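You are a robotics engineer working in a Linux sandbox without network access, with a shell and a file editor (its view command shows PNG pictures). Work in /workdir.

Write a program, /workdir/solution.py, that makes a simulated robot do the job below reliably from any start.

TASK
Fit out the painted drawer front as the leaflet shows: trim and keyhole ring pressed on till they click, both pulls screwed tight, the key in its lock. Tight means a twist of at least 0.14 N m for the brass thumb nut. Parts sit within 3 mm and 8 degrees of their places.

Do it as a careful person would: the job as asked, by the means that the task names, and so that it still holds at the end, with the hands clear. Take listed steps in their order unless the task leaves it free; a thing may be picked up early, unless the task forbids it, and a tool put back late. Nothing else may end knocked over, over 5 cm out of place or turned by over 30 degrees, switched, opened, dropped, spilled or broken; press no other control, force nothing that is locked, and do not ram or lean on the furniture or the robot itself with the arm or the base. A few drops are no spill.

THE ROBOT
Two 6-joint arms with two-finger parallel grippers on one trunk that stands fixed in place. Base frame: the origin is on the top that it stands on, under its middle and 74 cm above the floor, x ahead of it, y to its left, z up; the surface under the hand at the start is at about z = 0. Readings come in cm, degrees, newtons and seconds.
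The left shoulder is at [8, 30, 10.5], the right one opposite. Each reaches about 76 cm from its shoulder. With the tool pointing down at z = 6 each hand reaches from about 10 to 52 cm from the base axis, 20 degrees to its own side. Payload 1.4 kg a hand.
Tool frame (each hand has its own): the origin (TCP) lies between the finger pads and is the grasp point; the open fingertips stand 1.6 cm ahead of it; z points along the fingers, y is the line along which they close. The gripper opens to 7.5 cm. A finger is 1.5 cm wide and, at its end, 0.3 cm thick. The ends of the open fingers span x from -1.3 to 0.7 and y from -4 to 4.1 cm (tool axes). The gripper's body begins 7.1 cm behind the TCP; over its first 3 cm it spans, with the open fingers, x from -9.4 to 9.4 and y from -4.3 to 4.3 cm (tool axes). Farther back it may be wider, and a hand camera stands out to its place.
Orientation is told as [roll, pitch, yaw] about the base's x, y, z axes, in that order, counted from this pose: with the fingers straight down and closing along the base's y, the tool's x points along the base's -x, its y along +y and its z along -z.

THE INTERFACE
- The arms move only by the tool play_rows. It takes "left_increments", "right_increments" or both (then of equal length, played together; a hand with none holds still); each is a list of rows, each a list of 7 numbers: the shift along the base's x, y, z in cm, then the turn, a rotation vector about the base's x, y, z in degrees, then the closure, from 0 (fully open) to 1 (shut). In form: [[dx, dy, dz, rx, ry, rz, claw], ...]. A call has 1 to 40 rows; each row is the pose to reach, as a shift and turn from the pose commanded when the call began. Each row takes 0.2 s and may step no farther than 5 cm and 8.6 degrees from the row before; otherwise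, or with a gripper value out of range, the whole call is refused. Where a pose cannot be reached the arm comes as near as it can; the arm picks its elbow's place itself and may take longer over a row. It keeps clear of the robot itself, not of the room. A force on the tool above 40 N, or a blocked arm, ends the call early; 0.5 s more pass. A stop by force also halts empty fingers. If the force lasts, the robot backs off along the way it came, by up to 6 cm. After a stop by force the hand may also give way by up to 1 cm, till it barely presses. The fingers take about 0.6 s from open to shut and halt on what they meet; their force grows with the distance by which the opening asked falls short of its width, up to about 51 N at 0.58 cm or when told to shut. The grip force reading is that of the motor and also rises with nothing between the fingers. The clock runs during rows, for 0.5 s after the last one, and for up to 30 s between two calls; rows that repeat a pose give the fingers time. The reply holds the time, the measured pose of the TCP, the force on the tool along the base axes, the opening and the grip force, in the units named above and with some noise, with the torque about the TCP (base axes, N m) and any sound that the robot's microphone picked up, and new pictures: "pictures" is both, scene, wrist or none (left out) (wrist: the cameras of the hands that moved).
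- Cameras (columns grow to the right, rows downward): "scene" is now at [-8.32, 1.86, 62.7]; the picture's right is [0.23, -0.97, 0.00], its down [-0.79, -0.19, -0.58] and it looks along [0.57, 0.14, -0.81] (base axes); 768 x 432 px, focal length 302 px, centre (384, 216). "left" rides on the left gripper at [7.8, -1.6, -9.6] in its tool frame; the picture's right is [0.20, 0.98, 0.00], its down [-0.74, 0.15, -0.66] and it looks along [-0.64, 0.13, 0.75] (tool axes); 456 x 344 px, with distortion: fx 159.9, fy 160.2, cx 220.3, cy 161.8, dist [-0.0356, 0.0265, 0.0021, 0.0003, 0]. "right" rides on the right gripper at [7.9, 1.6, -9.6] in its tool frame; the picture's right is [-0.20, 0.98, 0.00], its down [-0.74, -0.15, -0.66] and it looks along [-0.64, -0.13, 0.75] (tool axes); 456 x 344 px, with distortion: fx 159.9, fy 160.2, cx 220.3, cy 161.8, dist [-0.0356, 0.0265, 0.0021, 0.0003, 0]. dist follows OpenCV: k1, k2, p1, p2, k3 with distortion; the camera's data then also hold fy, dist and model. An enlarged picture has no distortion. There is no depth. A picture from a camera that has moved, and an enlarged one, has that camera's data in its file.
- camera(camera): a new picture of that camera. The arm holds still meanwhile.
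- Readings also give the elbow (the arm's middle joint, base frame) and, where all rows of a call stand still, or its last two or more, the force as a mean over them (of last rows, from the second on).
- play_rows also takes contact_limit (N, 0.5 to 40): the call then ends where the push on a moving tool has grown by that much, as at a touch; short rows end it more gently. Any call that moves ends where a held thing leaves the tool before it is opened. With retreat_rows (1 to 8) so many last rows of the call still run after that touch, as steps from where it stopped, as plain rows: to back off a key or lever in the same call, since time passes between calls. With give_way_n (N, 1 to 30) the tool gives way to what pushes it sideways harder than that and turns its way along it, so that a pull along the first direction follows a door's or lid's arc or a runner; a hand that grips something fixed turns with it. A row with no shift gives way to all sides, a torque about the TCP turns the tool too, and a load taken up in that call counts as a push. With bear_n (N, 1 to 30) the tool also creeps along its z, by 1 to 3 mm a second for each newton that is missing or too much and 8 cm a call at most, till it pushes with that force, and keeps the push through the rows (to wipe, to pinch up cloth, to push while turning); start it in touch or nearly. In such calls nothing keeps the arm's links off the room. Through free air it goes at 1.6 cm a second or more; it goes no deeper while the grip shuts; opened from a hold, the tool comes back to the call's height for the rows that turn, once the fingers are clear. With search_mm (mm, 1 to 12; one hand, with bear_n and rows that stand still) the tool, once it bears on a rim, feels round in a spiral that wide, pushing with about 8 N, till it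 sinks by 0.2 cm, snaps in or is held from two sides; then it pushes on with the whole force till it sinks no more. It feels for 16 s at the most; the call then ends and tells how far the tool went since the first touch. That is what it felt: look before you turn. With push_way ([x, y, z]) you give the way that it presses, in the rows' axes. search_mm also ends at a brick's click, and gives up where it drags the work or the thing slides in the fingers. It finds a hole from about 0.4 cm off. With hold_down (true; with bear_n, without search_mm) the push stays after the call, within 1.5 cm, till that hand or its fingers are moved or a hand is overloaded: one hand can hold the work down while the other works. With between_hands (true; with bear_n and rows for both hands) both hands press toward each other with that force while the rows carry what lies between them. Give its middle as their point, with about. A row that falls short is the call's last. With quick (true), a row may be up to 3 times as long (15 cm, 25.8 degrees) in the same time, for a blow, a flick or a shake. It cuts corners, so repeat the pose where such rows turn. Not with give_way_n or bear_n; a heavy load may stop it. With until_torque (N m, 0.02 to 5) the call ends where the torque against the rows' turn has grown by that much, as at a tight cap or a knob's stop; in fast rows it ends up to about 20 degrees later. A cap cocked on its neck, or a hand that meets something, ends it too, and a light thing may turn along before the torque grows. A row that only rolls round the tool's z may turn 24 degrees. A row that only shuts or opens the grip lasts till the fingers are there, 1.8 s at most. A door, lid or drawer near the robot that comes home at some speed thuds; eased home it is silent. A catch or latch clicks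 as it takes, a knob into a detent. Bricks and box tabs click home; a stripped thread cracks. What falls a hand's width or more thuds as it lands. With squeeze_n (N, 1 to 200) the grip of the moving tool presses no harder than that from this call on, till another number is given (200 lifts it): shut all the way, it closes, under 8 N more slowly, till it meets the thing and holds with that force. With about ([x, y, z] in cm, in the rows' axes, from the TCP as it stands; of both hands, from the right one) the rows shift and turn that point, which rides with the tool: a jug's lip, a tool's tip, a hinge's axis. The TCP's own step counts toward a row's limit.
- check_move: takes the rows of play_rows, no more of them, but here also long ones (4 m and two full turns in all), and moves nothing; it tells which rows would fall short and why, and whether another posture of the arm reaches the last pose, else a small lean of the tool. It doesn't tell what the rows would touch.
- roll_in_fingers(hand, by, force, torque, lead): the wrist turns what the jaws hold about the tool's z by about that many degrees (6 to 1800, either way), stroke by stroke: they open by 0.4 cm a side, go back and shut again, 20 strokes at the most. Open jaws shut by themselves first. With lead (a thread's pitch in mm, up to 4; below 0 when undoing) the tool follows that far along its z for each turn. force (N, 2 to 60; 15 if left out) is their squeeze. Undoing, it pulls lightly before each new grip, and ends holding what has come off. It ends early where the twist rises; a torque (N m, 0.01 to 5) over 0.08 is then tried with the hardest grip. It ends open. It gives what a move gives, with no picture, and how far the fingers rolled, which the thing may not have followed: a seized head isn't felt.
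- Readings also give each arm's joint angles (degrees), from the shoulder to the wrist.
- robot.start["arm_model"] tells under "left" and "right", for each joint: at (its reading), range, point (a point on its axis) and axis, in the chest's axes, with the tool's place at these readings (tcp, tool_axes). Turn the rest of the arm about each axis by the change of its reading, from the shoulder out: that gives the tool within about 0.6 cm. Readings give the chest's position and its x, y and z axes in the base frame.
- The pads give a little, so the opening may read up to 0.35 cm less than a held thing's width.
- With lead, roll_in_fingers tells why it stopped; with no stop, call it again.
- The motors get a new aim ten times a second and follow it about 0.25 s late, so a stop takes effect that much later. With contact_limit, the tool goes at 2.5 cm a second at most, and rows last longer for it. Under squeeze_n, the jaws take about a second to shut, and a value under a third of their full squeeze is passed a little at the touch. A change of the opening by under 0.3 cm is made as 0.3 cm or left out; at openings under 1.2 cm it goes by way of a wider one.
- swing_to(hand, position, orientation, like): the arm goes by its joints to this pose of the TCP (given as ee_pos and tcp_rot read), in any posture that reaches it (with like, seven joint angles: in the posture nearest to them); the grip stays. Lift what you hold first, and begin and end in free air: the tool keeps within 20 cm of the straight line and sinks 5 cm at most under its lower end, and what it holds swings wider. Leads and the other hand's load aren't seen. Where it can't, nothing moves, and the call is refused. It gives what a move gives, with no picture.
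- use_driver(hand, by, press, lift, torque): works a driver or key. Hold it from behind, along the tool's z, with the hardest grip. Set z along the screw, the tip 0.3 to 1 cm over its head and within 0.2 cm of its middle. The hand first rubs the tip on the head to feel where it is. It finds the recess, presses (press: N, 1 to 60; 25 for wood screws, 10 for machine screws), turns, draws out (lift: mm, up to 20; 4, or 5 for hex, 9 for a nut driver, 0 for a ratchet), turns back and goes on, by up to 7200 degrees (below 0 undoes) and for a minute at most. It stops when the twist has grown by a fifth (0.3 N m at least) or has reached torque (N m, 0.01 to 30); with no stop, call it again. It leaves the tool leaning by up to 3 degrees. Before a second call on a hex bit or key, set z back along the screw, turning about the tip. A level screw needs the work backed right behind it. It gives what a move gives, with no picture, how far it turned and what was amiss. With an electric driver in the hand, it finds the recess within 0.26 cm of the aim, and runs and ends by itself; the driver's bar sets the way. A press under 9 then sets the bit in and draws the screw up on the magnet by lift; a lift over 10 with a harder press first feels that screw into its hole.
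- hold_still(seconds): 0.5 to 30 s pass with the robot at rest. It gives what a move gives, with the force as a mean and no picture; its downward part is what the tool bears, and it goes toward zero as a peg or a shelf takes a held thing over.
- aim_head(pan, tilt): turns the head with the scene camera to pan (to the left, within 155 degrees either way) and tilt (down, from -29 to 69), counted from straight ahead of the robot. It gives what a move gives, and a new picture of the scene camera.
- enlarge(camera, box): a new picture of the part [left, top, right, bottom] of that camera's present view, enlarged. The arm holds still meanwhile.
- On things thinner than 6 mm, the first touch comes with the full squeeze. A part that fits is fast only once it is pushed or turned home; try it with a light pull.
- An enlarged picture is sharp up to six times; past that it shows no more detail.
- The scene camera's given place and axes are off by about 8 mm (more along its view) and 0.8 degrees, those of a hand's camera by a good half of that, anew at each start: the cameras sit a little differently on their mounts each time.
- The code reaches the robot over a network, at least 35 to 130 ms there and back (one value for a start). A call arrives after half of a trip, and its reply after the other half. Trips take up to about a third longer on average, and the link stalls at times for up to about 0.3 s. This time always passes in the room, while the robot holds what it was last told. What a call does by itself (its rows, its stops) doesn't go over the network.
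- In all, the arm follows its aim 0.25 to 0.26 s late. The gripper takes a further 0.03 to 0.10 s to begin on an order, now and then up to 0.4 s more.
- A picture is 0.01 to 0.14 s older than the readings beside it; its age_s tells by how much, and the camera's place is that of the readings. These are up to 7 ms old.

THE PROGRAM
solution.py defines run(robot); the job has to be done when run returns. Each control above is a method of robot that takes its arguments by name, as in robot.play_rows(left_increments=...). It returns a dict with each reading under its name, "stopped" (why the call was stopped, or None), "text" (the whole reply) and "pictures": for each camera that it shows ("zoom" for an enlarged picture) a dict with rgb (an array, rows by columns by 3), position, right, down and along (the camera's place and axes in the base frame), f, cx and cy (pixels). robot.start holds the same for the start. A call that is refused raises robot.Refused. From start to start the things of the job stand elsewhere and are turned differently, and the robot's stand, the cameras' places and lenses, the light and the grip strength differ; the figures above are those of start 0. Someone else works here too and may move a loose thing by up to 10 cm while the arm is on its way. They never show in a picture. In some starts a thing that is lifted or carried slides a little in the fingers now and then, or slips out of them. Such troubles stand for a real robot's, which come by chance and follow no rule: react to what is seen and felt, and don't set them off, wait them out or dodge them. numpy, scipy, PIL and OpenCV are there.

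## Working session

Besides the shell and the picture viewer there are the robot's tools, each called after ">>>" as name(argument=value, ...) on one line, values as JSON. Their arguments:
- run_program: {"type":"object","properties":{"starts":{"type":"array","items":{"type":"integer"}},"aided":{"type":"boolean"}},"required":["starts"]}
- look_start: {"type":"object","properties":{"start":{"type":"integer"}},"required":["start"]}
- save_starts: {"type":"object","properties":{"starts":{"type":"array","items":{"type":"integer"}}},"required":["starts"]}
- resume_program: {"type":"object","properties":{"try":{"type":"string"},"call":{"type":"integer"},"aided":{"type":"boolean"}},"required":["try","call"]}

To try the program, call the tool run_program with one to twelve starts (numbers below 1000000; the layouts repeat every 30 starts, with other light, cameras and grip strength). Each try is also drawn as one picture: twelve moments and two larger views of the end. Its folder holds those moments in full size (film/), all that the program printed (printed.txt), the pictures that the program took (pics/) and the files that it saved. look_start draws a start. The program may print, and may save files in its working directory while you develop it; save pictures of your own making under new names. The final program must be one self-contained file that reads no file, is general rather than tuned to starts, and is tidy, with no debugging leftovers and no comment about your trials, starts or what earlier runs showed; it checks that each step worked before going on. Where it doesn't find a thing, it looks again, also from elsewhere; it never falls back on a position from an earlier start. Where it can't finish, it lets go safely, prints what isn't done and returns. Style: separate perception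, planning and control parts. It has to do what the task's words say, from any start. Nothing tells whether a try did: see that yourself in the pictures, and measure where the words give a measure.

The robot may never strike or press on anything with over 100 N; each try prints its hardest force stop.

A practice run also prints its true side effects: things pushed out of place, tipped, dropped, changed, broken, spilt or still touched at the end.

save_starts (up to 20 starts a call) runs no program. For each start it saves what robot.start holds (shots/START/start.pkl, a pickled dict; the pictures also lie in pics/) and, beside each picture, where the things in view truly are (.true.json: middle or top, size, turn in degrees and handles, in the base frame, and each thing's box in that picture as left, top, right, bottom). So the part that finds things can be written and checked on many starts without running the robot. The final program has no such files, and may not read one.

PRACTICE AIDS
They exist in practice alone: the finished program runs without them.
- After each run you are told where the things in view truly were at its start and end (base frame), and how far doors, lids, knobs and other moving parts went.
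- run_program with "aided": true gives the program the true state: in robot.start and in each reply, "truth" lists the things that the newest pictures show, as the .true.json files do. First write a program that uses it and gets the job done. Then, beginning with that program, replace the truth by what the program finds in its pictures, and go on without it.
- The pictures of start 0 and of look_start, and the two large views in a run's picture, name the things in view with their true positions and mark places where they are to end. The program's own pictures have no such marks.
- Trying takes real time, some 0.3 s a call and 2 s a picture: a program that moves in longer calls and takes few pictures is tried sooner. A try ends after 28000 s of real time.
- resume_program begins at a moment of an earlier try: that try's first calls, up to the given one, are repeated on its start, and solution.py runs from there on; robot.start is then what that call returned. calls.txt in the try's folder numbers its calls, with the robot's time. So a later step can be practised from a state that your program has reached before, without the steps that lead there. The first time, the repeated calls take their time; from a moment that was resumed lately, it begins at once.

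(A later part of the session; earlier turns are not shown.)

```bash
cd /workdir; cat src/p30*.py
```

```text
# ======================================================================================
# Perception: fitting the models to pictures
# ======================================================================================

COLOURS = {
    "table": (80, 74, 68), "sheet": (175, 160, 130), "ply_edge": (110, 95, 65), "block": (180, 148, 98),
    "block_side": (135, 105, 65), "paint": (210, 120, 42), "paint_side": (115, 55, 28),
    "bare": (172, 142, 92), "peg": (125, 95, 58), "peg_top": (190, 152, 102), "steel": (150, 146, 140),
    "barrel": (150, 85, 35), "bright_steel": (185, 185, 185), "hole": (25, 18, 12),
    "walnut": (88, 62, 48), "walnut_side": (55, 36, 28), "gold": (215, 158, 48), "orange": (215, 100, 35),
    "teal": (45, 128, 112), "teal_side": (28, 85, 72), "brass": (140, 100, 32), "brass_face": (150, 110, 36),
    "bore": (85, 60, 22), "key": (125, 118, 105), "key_face": (125, 112, 90), "key_rim": (125, 118, 105),
    "finger": (45, 44, 42), "paper": (190, 180, 165),
}
MATERIALS = list(COLOURS)
MIRRORING = ("key", "key_face", "key_rim")
SHINY = (*MIRRORING, "brass", "brass_face", "bore", "steel", "barrel")
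GROUNDS = ("table", "sheet", "block", "paint", "bare")
BRASS_TINT = np.array([0.25, 0.75, -0.2])
NEAR_PLANE, EDGE_SPACING = 0.5, 2.7


def tones(rgb):
    """Two hue measures and a brightness; their differences hardly depend on the light."""
    logs = np.log(np.asarray(rgb, np.float32) + 8)
    red, green, blue = logs[..., 0], logs[..., 1], logs[..., 2]
    return np.stack([red - green, (red + green) / 2 - blue, 0.15 * red + 0.25 * green + 0.1 * blue], axis=-1)


def contrast(inner, outer):
    """The change of tones across an edge; zero where shine makes it unsure. Brass walls mirror the ground."""
    if inner == "brass" and outer in GROUNDS:
        return -BRASS_TINT
    change = tones(COLOURS[outer]) - tones(COLOURS[inner])
    unsure = inner in MIRRORING or np.linalg.norm(change) < 0.45 and (inner in SHINY or outer in SHINY)
    return 0 * change if unsure else change


CONTRASTS = np.array([[contrast(inner, outer) for outer in MATERIALS] for inner in MATERIALS])


class View:
    """A picture without distortion, and the pose of its camera."""

    def __init__(self, rgb, focal, centre, pose):
        self.rgb, self.focal, self.centre, self.pose = rgb, focal, np.asarray(centre, float), pose
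        self.size = np.array(rgb.shape[1::-1])

    def smooth(self):
        return cv2.GaussianBlur(self.rgb.astype(np.float32), (0, 0), 0.7)

    def halved(self):
        width, height = self.size // 2
        rgb = cv2.resize(self.rgb[:2 * height, :2 * width], (width, height), interpolation=cv2.INTER_AREA)
        return View(rgb, self.focal / 2, self.centre / 2, self.pose)

    def cropped(self, low, high):
        return View(self.rgb[low[1]:high[1], low[0]:high[0]], self.focal, self.centre - low, self.pose)

    def window(self, points, margin):
        """The corners of the part of the picture that shows the points."""
        pixels = self.project(points)
        low = np.clip(pixels.min(axis=0) - margin, 0, self.size - 8).astype(int)
        return low, np.clip(pixels.max(axis=0) + margin, low + 8, self.size).astype(int)

    def pixels(self, in_camera):
        return self.centre + self.focal * in_camera[..., :2] / np.maximum(in_camera[..., 2:], 1e-3)

    def project(self, points):
        return self.pixels(apply(inverse(self.pose), points))

    def scale(self, place):
        """Pixels to the centimetre at that place."""
        return self.focal / max(apply(inverse(self.pose), place)[2], 5)

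    def rays(self, pixels):
        slopes = (np.asarray(pixels, float) - self.centre) / self.focal
        return np.concatenate([slopes, np.ones_like(slopes[..., :1])], axis=-1) @ self.pose[:3, :3].T

    def on_level(self, pixels, z):
        """Where the rays through the pixels meet the level z."""
        rays = self.rays(pixels)
        return self.pose[:3, 3] + rays * (z - self.pose[2, 3]) / np.minimum(rays[..., 2:], -1e-3)

    def inside(self, pixels, margin=0):
        return np.all((pixels >= margin) & (pixels < self.size - margin), axis=-1)

    def shows(self, points):
        return self.inside(self.project(points)).all()

    def sample(self, pixels, image=None):
        grid = (pixels - 0.5).astype(np.float32)
        return cv2.remap(self.smooth if image is None else image, grid[..., 0], grid[..., 1], cv2.INTER_LINEAR,
                         borderMode=cv2.BORDER_REPLICATE)

    def limits(self):
        """Planes (normal, offset) in the camera's frame that bound what it shows, with a small margin."""
        low, high = (-20 - self.centre) / self.focal, (self.size + 20 - self.centre) / self.focal
        return np.array([[0, 0, 1, -NEAR_PLANE], [1, 0, -low[0], 0], [0, 1, -low[1], 0],
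                         [-1, 0, high[0], 0], [0, -1, high[1], 0]])


def clip_polygon(points, planes):
    for plane in planes:
        side = points @ plane[:3] + plane[3]
        if len(points) == 0 or side.min() >= 0:
            continue
        after, side_after = np.roll(points, -1, axis=0), np.roll(side, -1)
        crosses = (side >= 0) != (side_after >= 0)
        share = side / np.where(crosses, side - side_after, 1)
        both = np.stack([points, points + share[:, None] * (after - points)], axis=1)
        points = both[np.c_[side >= 0, crosses]]
    return points


class Drawing:
    """What a view would show of some bodies, which are (shape, pose) pairs, the hindmost first."""

    def __init__(self, view, bodies, under=None):
        self.view, self.under = view, under
        self.ids = np.zeros(view.rgb.shape[:2], np.int32) if under is None else under.ids.copy()
        self.materials = [MATERIALS.index("table")] if under is None else list(under.materials)
        self.levels = [TABLE_LEVEL] if under is None else list(under.levels)
        self.planes = [np.r_[Z_AXIS, -np.inf]] if under is None else list(under.planes)
        self.outlines = [self.draw(shape, pose) for shape, pose in bodies]

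    def draw(self, shape, pose):
        view, planes, outlines = self.view, self.view.limits(), []
        to_camera = inverse(view.pose) @ pose
        if np.any((apply(to_camera, shape.corners) @ planes[:, :3].T + planes[:, 3]).max(axis=0) < 0):
            return outlines
        points = apply(to_camera, shape.points)
        sides = points @ planes[:, :3].T + planes[:, 3]
        hidden = (np.maximum.reduceat(sides, shape.ends[:-1]) < 0).any(axis=1)
        cut = (np.minimum.reduceat(sides, shape.ends[:-1]) < 0).any(axis=1)
        levels = np.minimum.reduceat(apply(pose, shape.points)[:, 2], shape.ends[:-1])
        normals = shape.normals @ pose[:3, :3].T
        fronts = np.where(normals.any(axis=1, keepdims=True), np.c_[normals, (normals * apply(pose, shape.middles)).sum(axis=1)],
                          np.c_[np.tile(Z_AXIS, (len(levels), 1)), levels])
        for index in shape.painting_order(inverse(to_camera)[:3, 3]):
            if hidden[index]:
                continue
            piece, outline = shape.pieces[index], points[shape.ends[index]:shape.ends[index + 1]]
            if piece.normal is None:
                outline = outline[outline[:, 2] > NEAR_PLANE]
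                outline = outline[cv2.convexHull(view.pixels(outline).astype(np.float32), returnPoints=False)[:, 0]]
            if cut[index]:
                outline = clip_polygon(outline, planes)
            if len(outline) < 3:
                continue
            pixels = view.pixels(outline)
            if cv2.contourArea(pixels.astype(np.float32), True) < 0:
                outline, pixels = outline[::-1], pixels[::-1]
            cv2.fillPoly(self.ids, [np.round((pixels - 0.5) * 16).astype(np.int32)], len(self.materials), shift=4)
            outlines.append((len(self.materials), piece.weight, outline))
            self.materials.append(MATERIALS.index(piece.material))
            self.levels.append(levels[index])
            self.planes.append(fronts[index])
        return outlines

    def material_map(self):
        return np.array(self.materials, np.uint8)[self.ids]

    def level_map(self):
        """The least height that what each pixel shows may have."""
        return np.array(self.levels, np.float32)[self.ids]

    def edges(self, body, spacing):
        """Evenly spaced samples of a body's visible edges between different materials."""
        view, outlines = self.view, [o for o in self.outlines[body] if o[1] > 0]
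        if not outlines:
            return None
        starts = np.vstack([o[2] for o in outlines])
        ends = np.vstack([np.roll(o[2], -1, axis=0) for o in outlines])
        owner = np.repeat(np.arange(len(outlines)), [len(o[2]) for o in outlines])
        run = view.pixels(ends) - view.pixels(starts)
        length = np.linalg.norm(run, axis=1) + 1e-9
        total = np.cumsum(length)
        marks = np.arange(spacing / 2, total[-1], spacing)
        index = np.searchsorted(total, marks)
        share = (1 - (total[index] - marks) / length[index])[:, None]
        near, far = (1 - share) / starts[index, 2:], share / ends[index, 2:]
        points = (near * starts[index] + far * ends[index]) / (near + far)
        normals = run[index, ::-1] * [1, -1] / length[index, None]
        pixels = view.pixels(points)
        keep = view.inside(pixels, 4)
        points, normals, pixels, owner = points[keep], normals[keep], pixels[keep], owner[index][keep]
        inner, outer = (self.ids[tuple((pixels + side * normals).astype(int).T[::-1])] for side in (-1.5, 1.8))
        ids, materials = np.array([o[0] for o in outlines])[owner], np.array(self.materials)
        points = apply(view.pose, points)
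        keep = (inner == ids) & (outer < ids) & (materials[inner] != materials[outer])
        if self.under is not None:
            planes = np.array(self.planes)[self.under.ids[tuple(pixels.astype(int).T[::-1])]]
            keep &= (points * planes[:, :3]).sum(axis=1) > planes[:, 3] - 0.4
        if not keep.any():
            return None
        return Edges(view, points[keep], pixels[keep], normals[keep], materials[inner[keep]],
                     materials[outer[keep]], np.array([o[1] for o in outlines])[owner[keep]])


@dataclass
class Edges:
    """Edge samples of a model in one view, and how far from them the picture shows its edges."""
    view: View
    points: np.ndarray
    pixels: np.ndarray
    normals: np.ndarray
    inner: np.ndarray
    outer: np.ndarray
    weights: np.ndarray
    offsets: np.ndarray = None
    strengths: np.ndarray = None

    def search(self, reach):
        """Finds, along each normal, the nearby change of colour that suits the two materials best."""
        stride = max(0.5, reach / 14)
        steps = np.arange(-np.ceil(reach / stride) - 3, np.ceil(reach / stride) + 4) * stride
        lines = self.pixels[:, None] + steps[None, :, None] * self.normals[:, None]
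        along = self.normals[:, None, ::-1] * [1, -1] * max(1.0, stride)
        colour = sum(self.view.sample(lines + side * along) for side in (-1, 0, 1)) / 3
        tone = tones(colour)
        change = tone[:, 4:] - tone[:, :-4]
        expected = CONTRASTS[self.inner, self.outer]
        size = np.linalg.norm(expected, axis=1, keepdims=True)
        unsure = size == 0
        magnitude = np.linalg.norm(change, axis=2)
        matching = np.einsum("nsk,nk->ns", change, expected / np.maximum(size, 1e-6))
        response = np.where(unsure, magnitude, np.maximum(matching, 0) ** 2 / (magnitude + 1e-6))
        middle, rows = steps[2:-2], np.arange(len(lines))
        peaks = (response[:, 1:-1] >= response[:, :-2]) & (response[:, 1:-1] > response[:, 2:])
        best = 1 + np.argmax(peaks * response[:, 1:-1] * np.exp(-0.5 * (middle[1:-1] / (0.7 * reach)) ** 2), axis=1)
        self.strengths = peaks[rows, best - 1] * response[rows, best] / np.where(unsure, 0.3, 0.6 * size)[:, 0]
        self.offsets = middle[best] + stride * self.centre_of_change(colour, best + 2)
        self.strengths *= self.view.inside(self.pixels + self.offsets[:, None] * self.normals, 2)
        return self

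    @staticmethod
    def centre_of_change(colour, index):
        """Where, counted from the index, each line of colours is half way through its change."""
        window = np.clip(index[:, None] + np.arange(-3, 4), 0, colour.shape[1] - 1)
        local = colour[np.arange(len(colour))[:, None], window]
        slope = np.maximum(np.einsum("nsk,nk->ns", np.diff(local, axis=1), local[:, -1] - local[:, 0]), 0) ** 2
        return slope @ (np.arange(6) - 2.5) / (slope.sum(axis=1) + 1e-9)

    def trust(self):
        return self.weights * np.clip((self.strengths - 0.12) / 0.4, 0, 1)

    def linearised(self, change, origin):
        """Residuals in pixels once the body has undergone a change, and their slopes for a further step."""
        view, points = self.view, apply(change, self.points)
        in_camera = apply(inverse(view.pose), points)
        residuals = ((view.pixels(in_camera) - self.pixels) * self.normals).sum(axis=1) - self.offsets
        slope = np.c_[self.normals, -(self.normals * in_camera[:, :2]).sum(axis=1) / in_camera[:, 2]]
        slope = slope * (view.focal / in_camera[:, 2:]) @ view.pose[:3, :3].T
        return residuals, np.c_[slope, np.radians(np.cross(points - origin, slope))]


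@dataclass
class Fit:
    pose: np.ndarray
    covariance: np.ndarray
    match: float = 0.0      # the share of the model's edge samples that the pictures bear out
    samples: float = 0.0

    def outdoes(self, other):
        """Whether clearly more edges speak for this fit; one that hides the shape matches well with few."""
        gain = (self.match - 0.25) * self.samples - (other.match - 0.25) * other.samples
        return self.match > 0.5 and gain > max(0.12 * other.samples, 6)


def spread(shift, turn, axes=np.eye(3), lever=np.zeros(3)):
    """The covariance of a pose that may shift along and turn about the axes, about a point a lever away."""
    mixing = np.zeros((6, 6))
    mixing[:3, :3] = axes * shift
    mixing[3:, 3:] = axes * turn
    mixing[:3, 3:] = np.radians(np.cross(lever, mixing[3:, 3:].T)).T
    return mixing @ mixing.T


def fit_shape(views, shape, prior, covariance, width, behind=(), in_front=(), enough=0.0, tries=8):
    """Moves a shape until its edges lie on those of the views, which at first may be `width` pixels off.

    It is drawn toward the prior pose as firmly as the covariance says. Until the match is good enough,
    it is tried again from other poses round about.
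    """
    grounds = [Drawing(view, behind) for view in views]
    steps = np.random.default_rng(0).multivariate_normal(np.zeros(6), covariance, tries - 1)
    fits = []
    for step in (np.zeros(6), *steps):
        fits.append(settle(grounds, shape, nudged(prior, step), prior, covariance, width / (1.5 if fits else 1), in_front))
        if fits[-1].match >= enough:
            break
    return max(fits, key=lambda fit: fit.match)


def settle(grounds, shape, pose, prior, covariance, width, in_front):
    """One fit from a first pose, with edge searches that narrow step by step."""
    firmness = np.linalg.inv(covariance)
    finest = max(ground.view.focal for ground in grounds)
    for reach in [reach for reach in (40, 28, 20, 14, 9, 6) if reach <= width] + [4, 3, 2]:
        found = [Drawing(ground.view, [(shape, pose), *in_front], ground).edges(0, EDGE_SPACING) for ground in grounds]
        found = [edges.search(max(2.0, reach * edges.view.focal / finest)) for edges in found if edges is not None]
        if not found:
            return Fit(prior, covariance)
        drawn = inverse(pose)
        widths = np.concatenate([np.full(len(e.points), max(2.0, reach * e.view.focal / finest)) for e in found])
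        trust = np.concatenate([e.trust() for e in found])
        for narrowing in (0.8, 0.6, 0.45, 0.3, 0.3):
            residuals, slopes = map(np.concatenate, zip(*(e.linearised(pose @ drawn, pose[:3, 3]) for e in found)))
            weights = trust / (1 + (residuals / (narrowing * widths)) ** 2) ** 2 / (0.45 * widths) ** 2
            normal = slopes.T @ (slopes * weights[:, None]) + firmness
            step = np.linalg.solve(normal, firmness @ step_between(pose, prior) - slopes.T @ (weights * residuals))
            pose = nudged(pose, step)
    counted = np.concatenate([e.weights for e in found])
    match = (np.minimum(2 * trust, counted) / (1 + (residuals / 1.2) ** 4)).sum() / (counted.sum() + 1)
    return Fit(pose, np.linalg.inv(normal), match, counted.sum())
```

```bash
cd /workdir; cat src/p35*.py
```

```text
# ======================================================================================
# Perception: finding the kit and its loose parts
# ======================================================================================

# The tones of the parts' materials, how widely they scatter, and the materials that have them.
LOOKS = [((0.28, 1.0, 2.35), (0.07, 0.22, 0.17), ("brass", "brass_face", "bore", "gold", "orange")),
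         ((0.29, 0.41, 2.05), (0.06, 0.1, 0.17), ("walnut", "walnut_side")),
         ((-0.7, -0.18, 2.3), (0.2, 0.2, 0.18), ("teal", "teal_side")),
         ((0.08, 0.18, 2.36), (0.04, 0.09, 0.1), ("key", "key_face"))]
LOOK_OF = np.array([next((i for i, look in enumerate(LOOKS) if name in look[2]), -1) for name in MATERIALS])
KEY_LOOK = LOOK_OF[MATERIALS.index("key")]
GROUND_SCATTER = np.array([0.035, 0.08, 0.13], np.float32)
SEARCHED = rectangle(30, 55, (5, 0))


def within(points, outline):
    return np.all((points[..., :2] > outline.min(axis=0)) & (points[..., :2] < outline.max(axis=0)), axis=-1)


def socket_of(kind, pose):
    """The holder or the lock, if this is the key and it stands there."""
    return next((socket for socket in KEY_SOCKETS
                 if kind is KEY and tilt_of(pose) < 45 and np.linalg.norm((pose - socket)[:2, 3]) < 0.8), None)


def in_holder(kind, pose):
    return socket_of(kind, pose) is KEY_IN_HOLDER


def leeway(kind, pose):
    """The covariance of the pose of a part that is believed to rest so."""
    if socket_of(kind, pose) is not None:
        rise, tilt = (0.02, 3) if in_holder(kind, pose) else (0.15, 1.5)
        return spread(np.array([0.03, 0.03, rise]), np.array([tilt, tilt, 10]), lever=Z_AXIS)
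    tilt = 3 if tilt_of(pose) < 5 else 15 if kind is KEY else 8
    middle = (kind is KEY) * KEY_BOW / 2 * pose[:3, 2]
    return spread(np.array([0.5, 0.5, 0.15]), np.array([tilt, tilt, 10]), lever=middle)


def find_kit(view):
    """The fit of the kit to a view given in the base frame, by way of the board's paint."""
    cell, half = 0.5, 140
    places = np.dstack([*(np.indices((2 * half, 2 * half)) - half) * cell + [[[30]], [[0]]],
                        np.full((2 * half, 2 * half), -TABLE_LEVEL)])
    pixels = view.project(places)
    warmth = tones(view.sample(pixels))[..., :2].sum(axis=2)
    painted = (warmth > np.median(warmth) + 0.7) & view.inside(pixels)
    guesses = []
    for yaw in range(-45, 46, 3):
        stencil = np.zeros((121, 121), np.float32)
        corners = apply(flat_pose(0, 0, 0, yaw), at_height(BOARD_OUTLINE, 0))[:, 1::-1] / cell + 60
        cv2.fillPoly(stencil, [np.round(corners).astype(np.int32)], 1)
        stencil = 2 * stencil - cv2.dilate(stencil, np.ones((9, 9)))
        cover = cv2.filter2D(painted.astype(np.float32), -1, stencil, borderType=cv2.BORDER_CONSTANT)
        guesses.append((cover.max(), flat_pose(*places.reshape(-1, 3)[cover.argmax()], yaw)))
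    guess = max(guesses, key=lambda guess: guess[0])[1]
    return fit_shape([view], KIT, guess, spread(np.array([1.5, 1.5, 0.8]), np.array([0.8, 0.8, 2])), 9, enough=0.8, tries=12)


def find_leaflet(view):
    """The pose of the leaflet that stands behind the sheet, by the brightness of its margin."""
    along, ends = np.linspace(0.05, 0.95, 10), np.ones(10)
    shares, widths = np.r_[along, along, ends, 0 * ends], np.r_[ends, -ends, 2 * along - 1, 2 * along - 1]
    outward = leaflet_points(np.repeat([0, 0, 1, -1], 10) / 60, np.repeat([1, -1, 0, 0], 10) / 42)
    places = np.array(list(itertools.product(np.arange(23.5, 36, 0.4), np.arange(-25, 25, 0.5), [TABLE_LEVEL])))
    guesses = []
    for yaw in range(-10, 11, 2):
        inner, outer = (view.project(places[:, None] + apply(flat_pose(0, 0, 0, yaw), leaflet_points(shares, widths) + side * outward))
                        for side in SIGNS[::-1])
        steps = np.clip(tones(view.sample(inner))[..., 2] - tones(view.sample(outer))[..., 2], -0.1, 0.1)
        scores = (steps * view.inside(outer)).sum(axis=1)
        guesses.append((scores.max(), flat_pose(*places[scores.argmax()], yaw)))
    return max(guesses, key=lambda guess: guess[0])[1]


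def smooth_field(places, values, scatter):
    """A polynomial function of place through most of the values."""
    x, y = ((places[:, :2] - places[:, :2].mean(axis=0)) / (places[:, :2].std(axis=0) + 2)).T.astype(np.float32)
    terms = np.stack([np.ones_like(x), x, y, x * x, x * y, y * y, x ** 3, x ** 4], axis=1)
    middle, some = np.median(values, axis=0), slice(None, None, len(x) // 2000 + 1)
    factors = np.zeros((8, 3))
    for width in (8, 5, 3, 2, 1.5, 1.5):
        misses = (values[some] - middle - terms[some] @ factors) / (scatter * width)
        weighted = terms[some] / (1 + (misses ** 2).sum(axis=1, keepdims=True)) ** 2
        factors = np.linalg.solve(weighted.T @ terms[some] + 2 * np.eye(8), weighted.T @ (values[some] - middle))
    return middle + terms @ factors.astype(np.float32)


class Finder:
    """Finds the parts that a view shows besides the known scenery and the bodies of the robot."""

    def __init__(self, view, scenery, relief, robot):
        self.view, self.scenery, self.relief, self.robot = view, [(scenery, np.eye(4))], relief, robot
        self.coarse = coarse = view.halved() if view.focal > 250 else view
        drawing = Drawing(coarse, self.scenery + robot)
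        materials, self.levels = drawing.material_map(), drawing.level_map()
        self.places = coarse.on_level(np.dstack(np.indices(materials.shape)[::-1]) + 0.5, self.levels[..., None])
        tone = tones(coarse.smooth)
        sheet = materials == MATERIALS.index("sheet")
        if sheet.sum() > 200:
            tone += tones(COLOURS["sheet"]) - np.median(tone[sheet], axis=0)
        self.table = materials == MATERIALS.index("table")
        self.strangeness = np.full(materials.shape, np.nan, np.float32)
        for name in (*GROUNDS, "ply_edge", "block_side", "paint_side"):
            shown = materials == MATERIALS.index(name)
            usual = shown & within(self.places, rectangle(24, 49, (3, 0)))
            if usual.sum() > 30:
                field = smooth_field(self.places[usual], tone[usual], GROUND_SCATTER)
                expected = np.tile(np.median(field, axis=0), (shown.sum(), 1))
                expected[usual[shown]] = field
                self.strangeness[shown] = np.linalg.norm((tone[shown] - expected) / GROUND_SCATTER, axis=1)
        unlike = np.array([np.linalg.norm((tone - np.float32(mean)) / np.float32(scatter), axis=2) for mean, scatter, _ in LOOKS])
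        odds, on_parts = np.minimum(self.strangeness, 4.0) - unlike, LOOK_OF[materials] >= 0
        odds[KEY_LOOK, on_parts] = (np.minimum(unlike[:KEY_LOOK].min(axis=0), 4.0) - unlike[KEY_LOOK])[on_parts]
        self.odds = np.clip(np.nan_to_num(odds) / 1.5, -1, 1)
        borders = cv2.morphologyEx(materials, cv2.MORPH_GRADIENT, np.ones((3, 3))) > 0
        self.odds[:, borders] *= 0.45

    def clutter(self):
        """A relief of the foreign things on the table, whose height is guessed."""
        pixels = self.coarse.project(Relief.places())
        foreign = self.coarse.sample(pixels, (self.table & (self.strangeness > 2.5)).astype(np.uint8)) * self.coarse.inside(pixels)
        foreign = cv2.morphologyEx(foreign, cv2.MORPH_OPEN, Relief.brush(0.9))
        foreign = cv2.morphologyEx(foreign, cv2.MORPH_CLOSE, np.ones((31, 31)))
        relief = Relief()
        relief.heights += 4 * foreign
        return relief

    def stencils(self, kind, pose):
        """The corner of a window round the part, and for each look the pixels in it that would have it."""
        low, high = self.coarse.window(apply(pose, kind.shape.corners), 1)
        looks = LOOK_OF[Drawing(self.coarse.cropped(low, high), [(kind.shape, pose)]).material_map()]
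        return low, [(look, (looks == look).astype(np.float32)) for look in np.unique(looks) if look >= 0]

    def support(self, kind, pose, reach):
        """The best shift of the part within the reach, the pixels that then speak for it, and its area."""
        low, stencils = self.stencils(kind, pose)
        if not stencils:
            return np.zeros(2), 0, 1
        first = np.maximum(low - reach, 0)
        last = low + stencils[0][1].shape[::-1] + reach
        window = np.s_[first[1]:last[1], first[0]:last[0]]
        odds = self.odds[(slice(None), *window)]
        higher = self.levels[window] > apply(pose, kind.shape.points)[:, 2].min() + 0.5
        least = np.where(higher, -0.15, -1).astype(np.float32)
        shared = odds[[look for look, _ in stencils]].max(axis=0)
        votes = sum(cv2.matchTemplate(np.maximum((odds[look] + shared) / 2, least), stencil, cv2.TM_CCORR)
                    for look, stencil in stencils)
        _, most, _, corner = cv2.minMaxLoc(votes)
        return first + corner - low, most, sum(stencil.sum() for _, stencil in stencils)

    def guesses(self, kind, rows, columns):
        """The likeliest poses of a kind of part on a blob of pixels."""
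        pixels, level = np.c_[columns, rows] + 0.5, self.levels[rows, columns].min()
        places = self.coarse.on_level(pixels, level + 0.7)
        middle, centre = places.mean(axis=0), (kind.shape.low + kind.shape.high) / 2
        along = np.linalg.eigh(np.cov(places[:, :2].T))[1][:, 1]
        reach = np.maximum(np.ptp(pixels, axis=0) / 2, 2.2 * (kind is KEY) * self.coarse.scale(middle)).astype(int) + 3
        best, step = [], 30 if max(kind.shape.high - kind.shape.low) < 4 else 15
        for tilt in kind.rests:
            found = []
            for yaw, roll in itertools.product(np.arange(0, 360 / (kind.symmetry if tilt % 180 == 0 else 1), step), kind.rolls):
                turns = [np.degrees(np.arctan2(along[1], along[0])) + yaw, tilt, roll]
                axes = Rotation.from_euler("ZYZ", turns, degrees=True).as_matrix()
                height = level - ((kind.shape.points - centre) @ axes[2]).min()
                pose = make_pose(axes, self.coarse.on_level(pixels.mean(axis=0), height) - axes @ centre)
                shift, votes, area = self.support(kind, pose, reach)
                if area > 6 * len(pixels):
                    break
                target = self.coarse.on_level(pixels.mean(axis=0) + shift, height)
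                found.append((votes / self.coarse.scale(middle) ** 2, votes / area, make_pose(axes, target - axes @ centre)))
            best += sorted(found, key=lambda guess: -guess[0])[:1 + (tilt % 180 > 0) if kind.spins > 1 else 4]
        return best

    def counted_off(self, kind, pose):
        """A moulding's beads all look alike: shifts it by as many of them as puts its ends where the picture shows them."""
        beads, shifts = round(2 * kind.shape.high[1]), np.arange(-4, 5) * BEAD_PITCH
        middles = np.outer(np.arange(beads + 8) - (beads + 7) / 2, BEAD_PITCH * Y_AXIS)
        places = apply(pose, middles[:, None] + box_points((-0.35, -0.2, 0.1), (0.35, 0.2, 1.0)))
        pixels = self.coarse.project(places)
        odds = self.coarse.sample(pixels, self.odds[:2].max(axis=0)) * self.coarse.inside(pixels)
        sums = np.convolve(odds.reshape(-1, 4, 2).min(axis=2).mean(axis=1), np.ones(beads), "valid")
        return pose @ flat_pose(0, shifts[np.argmax(sums - 0.25 * np.abs(shifts))], 0)

    def fitted(self, kind, pose, expected=False):
        """The part of this kind that fits best near the pose. If it isn't expected there, its colours must fit too."""
        if kind is KEY and tilt_of(pose) < 30 and socket_of(kind, pose) is None:
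            return Part(kind, pose, 0.0)
        width = 0.7 * self.view.scale(pose[:3, 3])
        view = self.view.cropped(*self.view.window(apply(pose, kind.shape.corners), width + 12))
        fit = fit_shape([view], kind.shape, pose, leeway(kind, pose), width, self.scenery, self.robot,
                        SURE_QUALITY if expected else 0, 12 if kind is KEY else 5)
        if kind in MOULDINGS:
            fit.pose = self.counted_off(kind, fit.pose)
        _, votes, area = self.support(kind, fit.pose, 0)
        quality = fit.match * (1 if expected else min(1, max(votes, 0) / area / 0.6))
        return Part(kind, fit.pose, quality, max(votes, 1) * (max(fit.match, 0.01) / self.coarse.scale(pose[:3, 3])) ** 2)

    def refitted(self, part):
        """The part as this picture shows it, if it still lies about where it was believed to."""
        socket = socket_of(part.kind, part.pose)
        if socket is not None:
            return max((self.fitted(KEY, pose, True) for pose in turns_of(socket, 8)[:4]), key=lambda fit: fit.quality)
        best = self.fitted(part.kind, part.pose, True)
        while LEAST_QUALITY < best.quality < 0.85:
            better = self.fitted(part.kind, best.pose, True)
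            if better.quality < best.quality + 0.03:
                break
            best = better
        return best

    def explain(self, kinds, rows, columns):
        """The parts that could make a blob, the likeliest first."""
        guesses = [(*guess, kind) for kind in kinds for guess in self.guesses(kind, rows, columns) if guess[1] > 0.15]
        most = max((guess[0] for guess in guesses), default=0)
        parts = [self.fitted(kind, landing) for area, _, pose, kind in guesses if area > 0.55 * most
                 for landing in self.relief.landings(kind.shape, pose, pose[:3, 3] - self.view.pose[:3, 3])]
        parts = [part for part in parts if part.quality > LEAST_QUALITY and self.view.shows(part.outline())]
        return sorted(parts, key=lambda part: -part.evidence)

    def strike_out(self, part, blobs):
        drawn = Drawing(self.coarse, [(part.kind.shape, part.pose)]).ids > 0
        about = cv2.dilate(drawn.astype(np.uint8), np.ones((5, 5))) > 0
        self.odds[:, drawn], self.strangeness[about], blobs[about] = 0, 0, 0

    def search(self, kinds, expected=()):
        """For each thing in view that may be one of these kinds of part, the ways to explain it."""
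        looks = list({LOOK_OF[MATERIALS.index(piece.material)] for kind in kinds for piece in kind.shape.pieces} - {-1})
        blobs = ((self.odds[looks].max(axis=0) > 0.5) & within(self.places, SEARCHED)).astype(np.uint8)
        blobs = cv2.morphologyEx(cv2.morphologyEx(blobs, cv2.MORPH_CLOSE, np.ones((3, 3))), cv2.MORPH_OPEN, np.ones((3, 3)))
        refits = [self.refitted(part) for part in expected]
        things = [[part] for part in refits if part.is_sure()]
        for thing in things:
            self.strike_out(thing[0], blobs)
        for _ in range(60):
            count, labels, sizes, middles = cv2.connectedComponentsWithStats(blobs)
            areas = [size / self.coarse.scale(self.places[int(row), int(column)]) ** 2
                     for size, (column, row) in zip(sizes[1:, cv2.CC_STAT_AREA], middles[1:])]
            if count < 2 or max(areas) < 1.0:
                break
            rows, columns = np.nonzero(labels == 1 + np.argmax(areas))
            parts = self.explain(kinds, rows, columns)
            if parts:
                things.append(parts)
                self.strike_out(parts[0], blobs)
            else:
                blobs[rows, columns] = 0
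        for part in refits:
            same = [thing for thing in things if np.linalg.norm(thing[0].middle() - part.middle()) < 1.5]
            if not same:
                things.append([part])
            elif part.quality > LEAST_QUALITY and not part.is_sure():
                same[0][:] = sorted([*same[0], part], key=lambda other: -other.evidence)
        return things


def survey(bench, view, robot, doubted=()):
    """Adds to the bench the parts that the view shows, and looks anew at those in doubt."""
    kinds = [kind for kind in LEAFLET_ORDER if kind is not KEY and bench.free_seats(kind)] or [KEY]
    hidden = (Drawing(view, robot).ids > 0).astype(np.uint8)
    plain = [part for part in bench.loose() if view.shows(part.outline()) and view.scale(part.middle()) > 10
             and view.sample(view.project(part.outline()[None]), hidden).mean() < 0.2]
    expected = [part for part in bench.loose() if part in doubted or part in plain and part.quality < SURE_QUALITY]
    finder = Finder(view, bench.scenery(expected), bench.relief(expected), robot)
    if KEY in kinds and all(part in expected for part in bench.loose(KEY)):
        expected += [part for part in (Part(KEY, socket) for socket in KEY_SOCKETS) if view.shows(part.outline())]
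    bench.revise(finder.search(kinds, expected), expected)
    return finder
```

```bash
cd /workdir; cat src/p50*.py src/p55*.py; sed -n 1,140p src/p60*.py
```

```text
# ======================================================================================
# Planning: the arms' kinematics
# ======================================================================================

JOINTS = [0, 1, 3, 4, 5, 6]
JOINT_MARGIN = np.array([5, 5, 8, 3, 5, 4])
PARKED = np.array([-45.0, -10, 95, 70, 90, 0])
LIMB_RADIUS = 4.5


def signed_angle(axis, source, target):
    """The turn about the axis that takes the source direction nearest to the target; rows broadcast."""
    sine = (np.cross(source, target) * axis).sum(axis=-1)
    cosine = (source * target).sum(axis=-1) - (source * axis).sum(axis=-1) * (target * axis).sum(axis=-1)
    return np.degrees(np.arctan2(sine, cosine))


def turned(vectors, axis, angle):
    """The vectors turned about the axis; rows broadcast."""
    angle = np.radians(np.asarray(angle))[..., None]
    along = axis * (vectors * axis).sum(axis=-1, keepdims=True)
    return along + (vectors - along) * np.cos(angle) + np.cross(axis, vectors) * np.sin(angle)


class Linkage:
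    """One arm's six joints in the kit frame: a swivel, three parallel hinges, a wrist yaw and a roll."""

    def __init__(self, model, chest):
        self.rest = np.array(model["at"])[JOINTS]
        self.limits = np.array(model["range"])[JOINTS]
        self.points = apply(chest, np.array(model["point"])[JOINTS])
        self.axes = np.array([unit(axis) for axis in np.array(model["axis"])[JOINTS]]) @ chest[:3, :3].T
        self.tool = chest @ make_pose(Rotation.from_matrix(np.transpose(model["tool_axes"])).as_matrix(), model["tcp"])
        self.wrist = self.points[4] + self.axes[4] * ((self.points[5] - self.points[4]) @ self.axes[4])

    def chain(self, angles):
        """The tool's pose, and a point on and the direction of each joint's axis."""
        link, points, axes = np.eye(4), [], []
        for point, axis, change in zip(self.points, self.axes, angles - self.rest):
            points.append(apply(link, point))
            axes.append(link[:3, :3] @ axis)
            turn = rotation(axis * change)
            link = link @ make_pose(turn, point - turn @ point)
        return link @ self.tool, np.array(points), np.array(axes)

    def pose(self, angles):
        return self.chain(angles)[0]

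    def solve(self, poses):
        """The elbow-up joint angles for each pose; not a number where the arm is too short."""
        change = np.asarray(poses) @ inverse(self.tool)
        swivel, hinge, yaw, roll = self.axes[[0, 1, 4, 5]]
        foot, shoulder, elbow, cuff = self.points[:4]
        wrist = change[..., :3, :3] @ self.wrist + change[..., :3, 3] - foot
        first = signed_angle(swivel, np.cross(hinge, Z_AXIS), wrist)
        wrist, roll_now, yaw_now = (turned(v, swivel, -first) for v in (wrist, change[..., :3, :3] @ roll,
                                                                        change[..., :3, :3] @ yaw))
        pitch = signed_angle(hinge, np.cross(hinge, roll), np.cross(hinge, roll_now))
        span = wrist + foot - turned(self.wrist - cuff, hinge, pitch) - shoulder
        upper, lower = elbow - shoulder, cuff - elbow
        lengths = np.linalg.norm([upper, lower], axis=1)
        cosine = ((span ** 2).sum(axis=-1) - lengths @ lengths) / (2 * lengths.prod())
        third = np.degrees(np.arccos(np.where(np.abs(cosine) < 1, cosine, np.nan))) - signed_angle(hinge, upper, lower)
        second = signed_angle(hinge, upper + turned(lower, hinge, third), span)
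        yaw_axis = turned(yaw, hinge, pitch)
        fifth = signed_angle(yaw_axis, turned(roll, hinge, pitch), roll_now)
        sixth = signed_angle(roll_now, yaw_axis, yaw_now)
        angles = self.rest + np.stack([first, second, third, pitch - second - third, fifth, sixth], axis=-1)
        middle = self.limits.mean(axis=1)
        return (angles - middle + 180) % 360 - 180 + middle

    def slack(self, angles):
        """How many degrees the angles keep from the nearest limit; below zero where they can't be taken."""
        room = np.minimum(angles - self.limits[:, 0], self.limits[:, 1] - angles) - JOINT_MARGIN
        return np.nan_to_num(room, nan=-180).min(axis=-1)

    def limbs(self, angles):
        """The arm from its foot to its camera, as a list of (start, end, radius)."""
        tool, points, _ = self.chain(angles)
        nodes = [points[0] - 7 * Z_AXIS, points[0] + 7 * Z_AXIS, *points[2:4], *apply(tool, [(-4.4, 0, -11), (6, 0, -9.5)])]
        return [(start, end, LIMB_RADIUS) for start, end in zip(nodes, nodes[1:])]

    def upper_arms(self, angles):
        """The shoulder and the elbow at each set of angles."""
        foot, shoulder, elbow = self.points[:3]
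        change = angles - self.rest
        elbow = shoulder + turned(elbow - shoulder, self.axes[1], change[..., 1])
        return [foot + turned(point - foot, self.axes[0], change[..., 0]) for point in (shoulder, elbow)]


class ArmErrors:
    """A Kalman filter for where the tool truly is, given what the motors read.

    Its state holds the arm's footing (shift and turn), and each joint's offset, sag under its load, and play.
    """
    PLAY = np.array([0.25, 0.2, 0.2, 0.3, 0.4, 0.5])
    PLAY_TRAVEL = 25.0
    USUAL_LOADS = np.array([1, 90, 45, 10, 8, 8])
    JITTER = np.diag([0.02] * 3 + [0.06] * 3) ** 2
    LOOSENING = np.diag([0.6, 0.6, 0.3] + [0] * 3 + [0.5] * 6 + [0] * 12) ** 2

    def __init__(self, linkage, angles):
        self.linkage, self.angles = linkage, angles
        self.state = np.zeros(24)
        self.covariance = np.diag(np.r_[1.0, 1.0, 0.5, 0.4, 0.4, 1.0, [1.5] * 6, [1.2] * 6, self.PLAY] ** 2)

    def loads(self, angles):
        tool, points, axes = self.linkage.chain(angles)
        masses = [(2, 1.5, points[2]), (3, 1.0, points[3]), (6, 0.8, apply(tool, (-3.5, 0, -10)))]
        torques = sum(mass * (np.arange(6) < joints) * (np.cross(place - points, -Z_AXIS) * axes).sum(axis=1)
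                      for joints, mass, place in masses)
        return torques / self.USUAL_LOADS

    def footing(self):
        foot = make_pose(position=self.linkage.points[0])
        return nudged(foot, self.state[:6]) @ inverse(foot)

    def slips(self, angles):
        """By how much the joints truly stand off these readings."""
        offsets, sags, play = self.state[6:].reshape(3, 6)
        return offsets + sags * self.loads(angles) + play

    def true_pose(self, angles):
        return self.footing() @ self.linkage.pose(angles + self.slips(angles))

    def correction(self, angles):
        """The motion that takes the pose read at these angles to the true one."""
        return self.true_pose(angles) @ inverse(self.linkage.pose(angles))

    def angles_for(self, poses):
        """Roughly the angles to be read when the tool truly has each of the poses."""
        return self.linkage.solve(inverse(self.footing()) @ poses) - self.slips(self.angles)

    def reading_for(self, pose):
        """The pose to be read when the tool truly has this one."""
        reading = pose
        for _ in range(3):
            angles = self.linkage.solve(reading)
            reading = inverse(self.correction(self.angles if np.isnan(angles).any() else angles)) @ pose
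        return reading

    def follow(self, angles):
        """The play of the joints is the less known the farther they have moved."""
        kept = np.r_[np.ones(18), np.full(6, np.exp(-np.linalg.norm(angles - self.angles) / self.PLAY_TRAVEL))]
        self.angles, self.state = angles, self.state * kept
        self.covariance = self.covariance * np.outer(kept, kept) + np.diag((1 - kept ** 2) * np.tile(self.PLAY, 4) ** 2)

    def slopes(self):
        tool, points, axes = self.linkage.chain(self.angles)
        joints = np.vstack([np.radians(np.cross(axes, tool[:3, 3] - points)).T, axes.T])
        return np.hstack([carried_to(tool[:3, 3] - points[0]), joints, joints * self.loads(self.angles), joints])

    def doubt(self, loosened=False):
        """The covariance of the tool's pose."""
        slopes = self.slopes()
        return slopes @ (self.covariance + loosened * self.LOOSENING) @ slopes.T + self.JITTER

    def loosen(self):
        """Gives up much of what has been learnt, after a sighting that doesn't agree with it."""
        self.covariance = self.covariance + self.LOOSENING

    def learn(self, step, covariance):
        """Takes in a sighting that has moved the believed pose by the step and narrowed its doubt to the covariance."""
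        doubt = self.doubt()
        gain = self.covariance @ self.slopes().T @ np.linalg.inv(doubt)
        self.state = self.state + gain @ step
        self.covariance = self.covariance - gain @ (doubt - covariance) @ gain.T


# ======================================================================================
# Planning: clearance, routes and grasps
# ======================================================================================

def finger_samples():
    """Points on the faces of the finger on the +y side, with the jaws shut."""
    sections = np.array([FINGER_TIP, FINGER_WAIST, FINGER_ROOT])
    sections[0, :, 2] = FINGERTIP
    sections = np.vstack([np.linspace(sections[0], sections[1], 8), np.linspace(sections[1], sections[2], 4)[1:]])
    return np.vstack([np.linspace(section[:2], section[2:], 5).reshape(-1, 3) for section in sections])


def housing_samples():
    """Points on the gripper's carriages, its motors and its camera."""
    def grid(*ranges):
        return np.array(list(itertools.product(*(np.linspace(*r) for r in ranges))))
    motors = np.vstack([at_height(circle(3.2, (-4.4, 0), 8), z) for z in (-11, -15, -19)])
    return np.vstack([grid((-8, 0.7, 5), (-5.5, 5.5, 7), (-7, -7, 1)), grid((2, 9.4, 5), (-3, 3, 4), (-11, -8.2, 2)), motors])


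FINGER_SAMPLES, HOUSING_SAMPLES = finger_samples(), housing_samples()
PAD, CAMERA_PLACE = np.array([-0.05, 0, FINGERTIP - 0.4]), np.array([7.9, 0, -9.0])


def both_fingers(gap):
    finger = FINGER_SAMPLES + [0, gap / 2, 0]
    return np.vstack([finger, finger * [1, -1, 1]])


def tool_axes(yaw, lean=0.0):
    """The fingers turned about z from straight down, and leaning about the line along which they close."""
    return rotation(yaw * Z_AXIS) @ rotation(lean * Y_AXIS) @ FINGERS_DOWN


def distance_to_segment(points, start, end):
    run = end - start
    share = np.clip(((points - start) * run).sum(axis=-1) / (run * run).sum(axis=-1), 0, 1)
    return np.linalg.norm(points - start - share[..., None] * run, axis=-1)


def shortfall(room, wanted, scale):
    return np.clip((wanted - room) / scale, 0, 1)


class Workspace:
    """Where one arm can hold its gripper, given the rest of the robot and the things on the table.

    The rest of the robot is a list of limbs (start, end, radius); caution is the price of each centimetre nearer to it.
    `shunned` lists (pose, price) pairs: poses much like these cost that much more.
    """
    HOVER, AMPLE_ROOM = 3.0, 7.0

    def __init__(self, errors, others, shunned, relief, clutter, caution):
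        self.errors, self.linkage, self.others, self.shunned = errors, errors.linkage, others, shunned
        self.relief, self.clutter, self.caution = relief, clutter, caution

    def room_to_robot(self, poses, angles):
        points = carry_points(poses, np.vstack([HOUSING_SAMPLES[::2], both_fingers(4)[::40]]))
        shoulders, elbows = (joint[..., None, :] for joint in self.linkage.upper_arms(angles))
        limbs = [(shoulders, elbows, LIMB_RADIUS), self.linkage.limbs(self.linkage.rest)[0], *self.others]
        return np.min([distance_to_segment(points, start, end).min(axis=-1) - radius for start, end, radius in limbs], axis=0)

    def costs(self, poses, gap):
        """How ill each pose suits the tool with that opening; infinite where it can't be taken."""
        costs = np.full(len(poses), np.inf)
        upright = np.flatnonzero((np.abs(poses[:, 2, 1]) < 0.52) & (poses[:, 2, 2] < -0.55))
        angles = self.errors.angles_for(poses[upright])
        above = self.errors.angles_for(raised(poses[upright], self.HOVER))
        slack = np.minimum(self.linkage.slack(angles), self.linkage.slack(above) + 2)
        reachable = np.flatnonzero(slack > 0)
        for some in np.array_split(reachable, len(reachable) // 500 + 1):
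            costs[upright[some]] = self.prices(poses[upright[some]], angles[some], gap) + shortfall(slack[some], 6, 6)
        return costs

    def prices(self, poses, angles, gap):
        fingers, housing = carry_points(poses, both_fingers(gap)), carry_points(poses, HOUSING_SAMPLES)
        finger_room, housing_room = self.relief.clearance(fingers), self.relief.clearance(housing, 1.05)
        robot_room = self.room_to_robot(poses, angles)
        lean = np.degrees(np.arccos(np.clip(-poses[:, 2, 2], -1, 1)))
        camera_elevation = np.degrees(np.arcsin(poses[:, 2, :3] @ unit(CAMERA_PLACE - PAD)))
        prices = (15 * shortfall(finger_room, 0.1, 0.1) + 30 * shortfall(finger_room, 0, 0.6)
                  + 3 * shortfall(self.relief.clearance(fingers, 0.15), 0.1, 0.1)
                  + shortfall(self.relief.clearance(fingers, 0.45), 0.1, 0.3)
                  + 10 * shortfall(housing_room, 1.2, 0.8) + 10 * shortfall(robot_room, 2.5, 2)
                  + self.caution * np.maximum(self.AMPLE_ROOM - robot_room, 0)
                  + 8 * shortfall(self.clutter.clearance(housing, 1.05), 1.5, 3) + 8 * shortfall(camera_elevation, 22, 15)
                  + (lean / 20) ** 2 + 20 * np.abs(poses[:, 2, 1]) + 0.3 * (angles[:, 5] / 100) ** 2)
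        for pose, price in self.shunned:
            apart = housing[:, ::9] - apply(pose, HOUSING_SAMPLES[::9])
            alike = np.linalg.norm(apart * [1, 1, np.isinf(price)], axis=2).mean(axis=1) < 4
            prices[alike & (np.isfinite(price) | (robot_room < self.AMPLE_ROOM))] += price
        return np.where((housing_room > 0) & (robot_room > 0), prices, np.inf)

    def vantage(self, places, aim, yaws):
        """The cost and the pose of the best way to have one of the places at the point `aim` of the tool's frame."""
        axes = [tool_axes(yaw, lean) for yaw in yaws for lean in range(-40, 41, 10)]
        poses = np.array([make_pose(turn, place - turn @ aim) for place in places for turn in axes])
        costs = self.costs(poses, OPEN_GAP) + np.repeat(0.1 * np.arange(len(places)), len(axes))
        return costs.min(), poses[costs.argmin()]

    def stroke(self, tool, centre):
        """The first pose and the angle of the longest clockwise turn that the tool can make about an upright axis."""
        poses = np.array([turned_about(tool, centre, -turn) for turn in range(0, 720, 6)])
        angles = self.errors.angles_for(poses)
        free = (self.linkage.slack(angles) > 0) & (self.room_to_robot(poses, angles) > 2)
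        longest = max(np.split(poses, np.flatnonzero(~free)), key=len)
        return longest[min(1, len(longest) - 1)], 6 * max(len(longest) - 2, 0)

    def lifted(self, angles, level):
        """The angles with the tool raised to the level, leaning outward as far as its reach demands."""
        pose = self.errors.true_pose(angles)
        if pose[2, 3] >= level:
            return angles
        hinge = self.linkage.chain(angles)[2][1]
        poses = np.array([nudged(pose, np.r_[0, 0, level - pose[2, 3], -lean * hinge]) for lean in range(0, 45, 3)])
        options = self.errors.angles_for(poses)
        slack = self.linkage.slack(options)
        if slack.max() < -2:
            return angles - [0, 1.2 * (level - pose[2, 3]), 0, 0, 0, 0]
        return options[np.argmax(np.minimum(slack, 0))]

    def route(self, start, goal, load):
        """Sets of angles that lead up, across and down to the goal; the load is points that ride with the tool."""
        options = []
        for level in (-2, 2, 4, 6, 8, 10, 13, 16, 20):
            nodes = [self.lifted(start, level), self.lifted(goal, level)]
            poses = np.array([self.errors.true_pose(angles) for angles in np.linspace(*nodes, 24)])
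            points = carry_points(poses, np.vstack([HOUSING_SAMPLES, load]))
            rooms = self.clutter.clearance(points, 1.05)
            wanted = min(1.5, rooms[0], rooms[-1])
            options.append((max(0, 1.5 - self.relief.clearance(points, 1.5).min()) + 0.3 * (wanted - min(wanted, rooms.min())), nodes))
            if options[-1][0] == 0:
                break
        return min(options, key=lambda option: option[0])[1] + [goal]


@dataclass
class Move:
```

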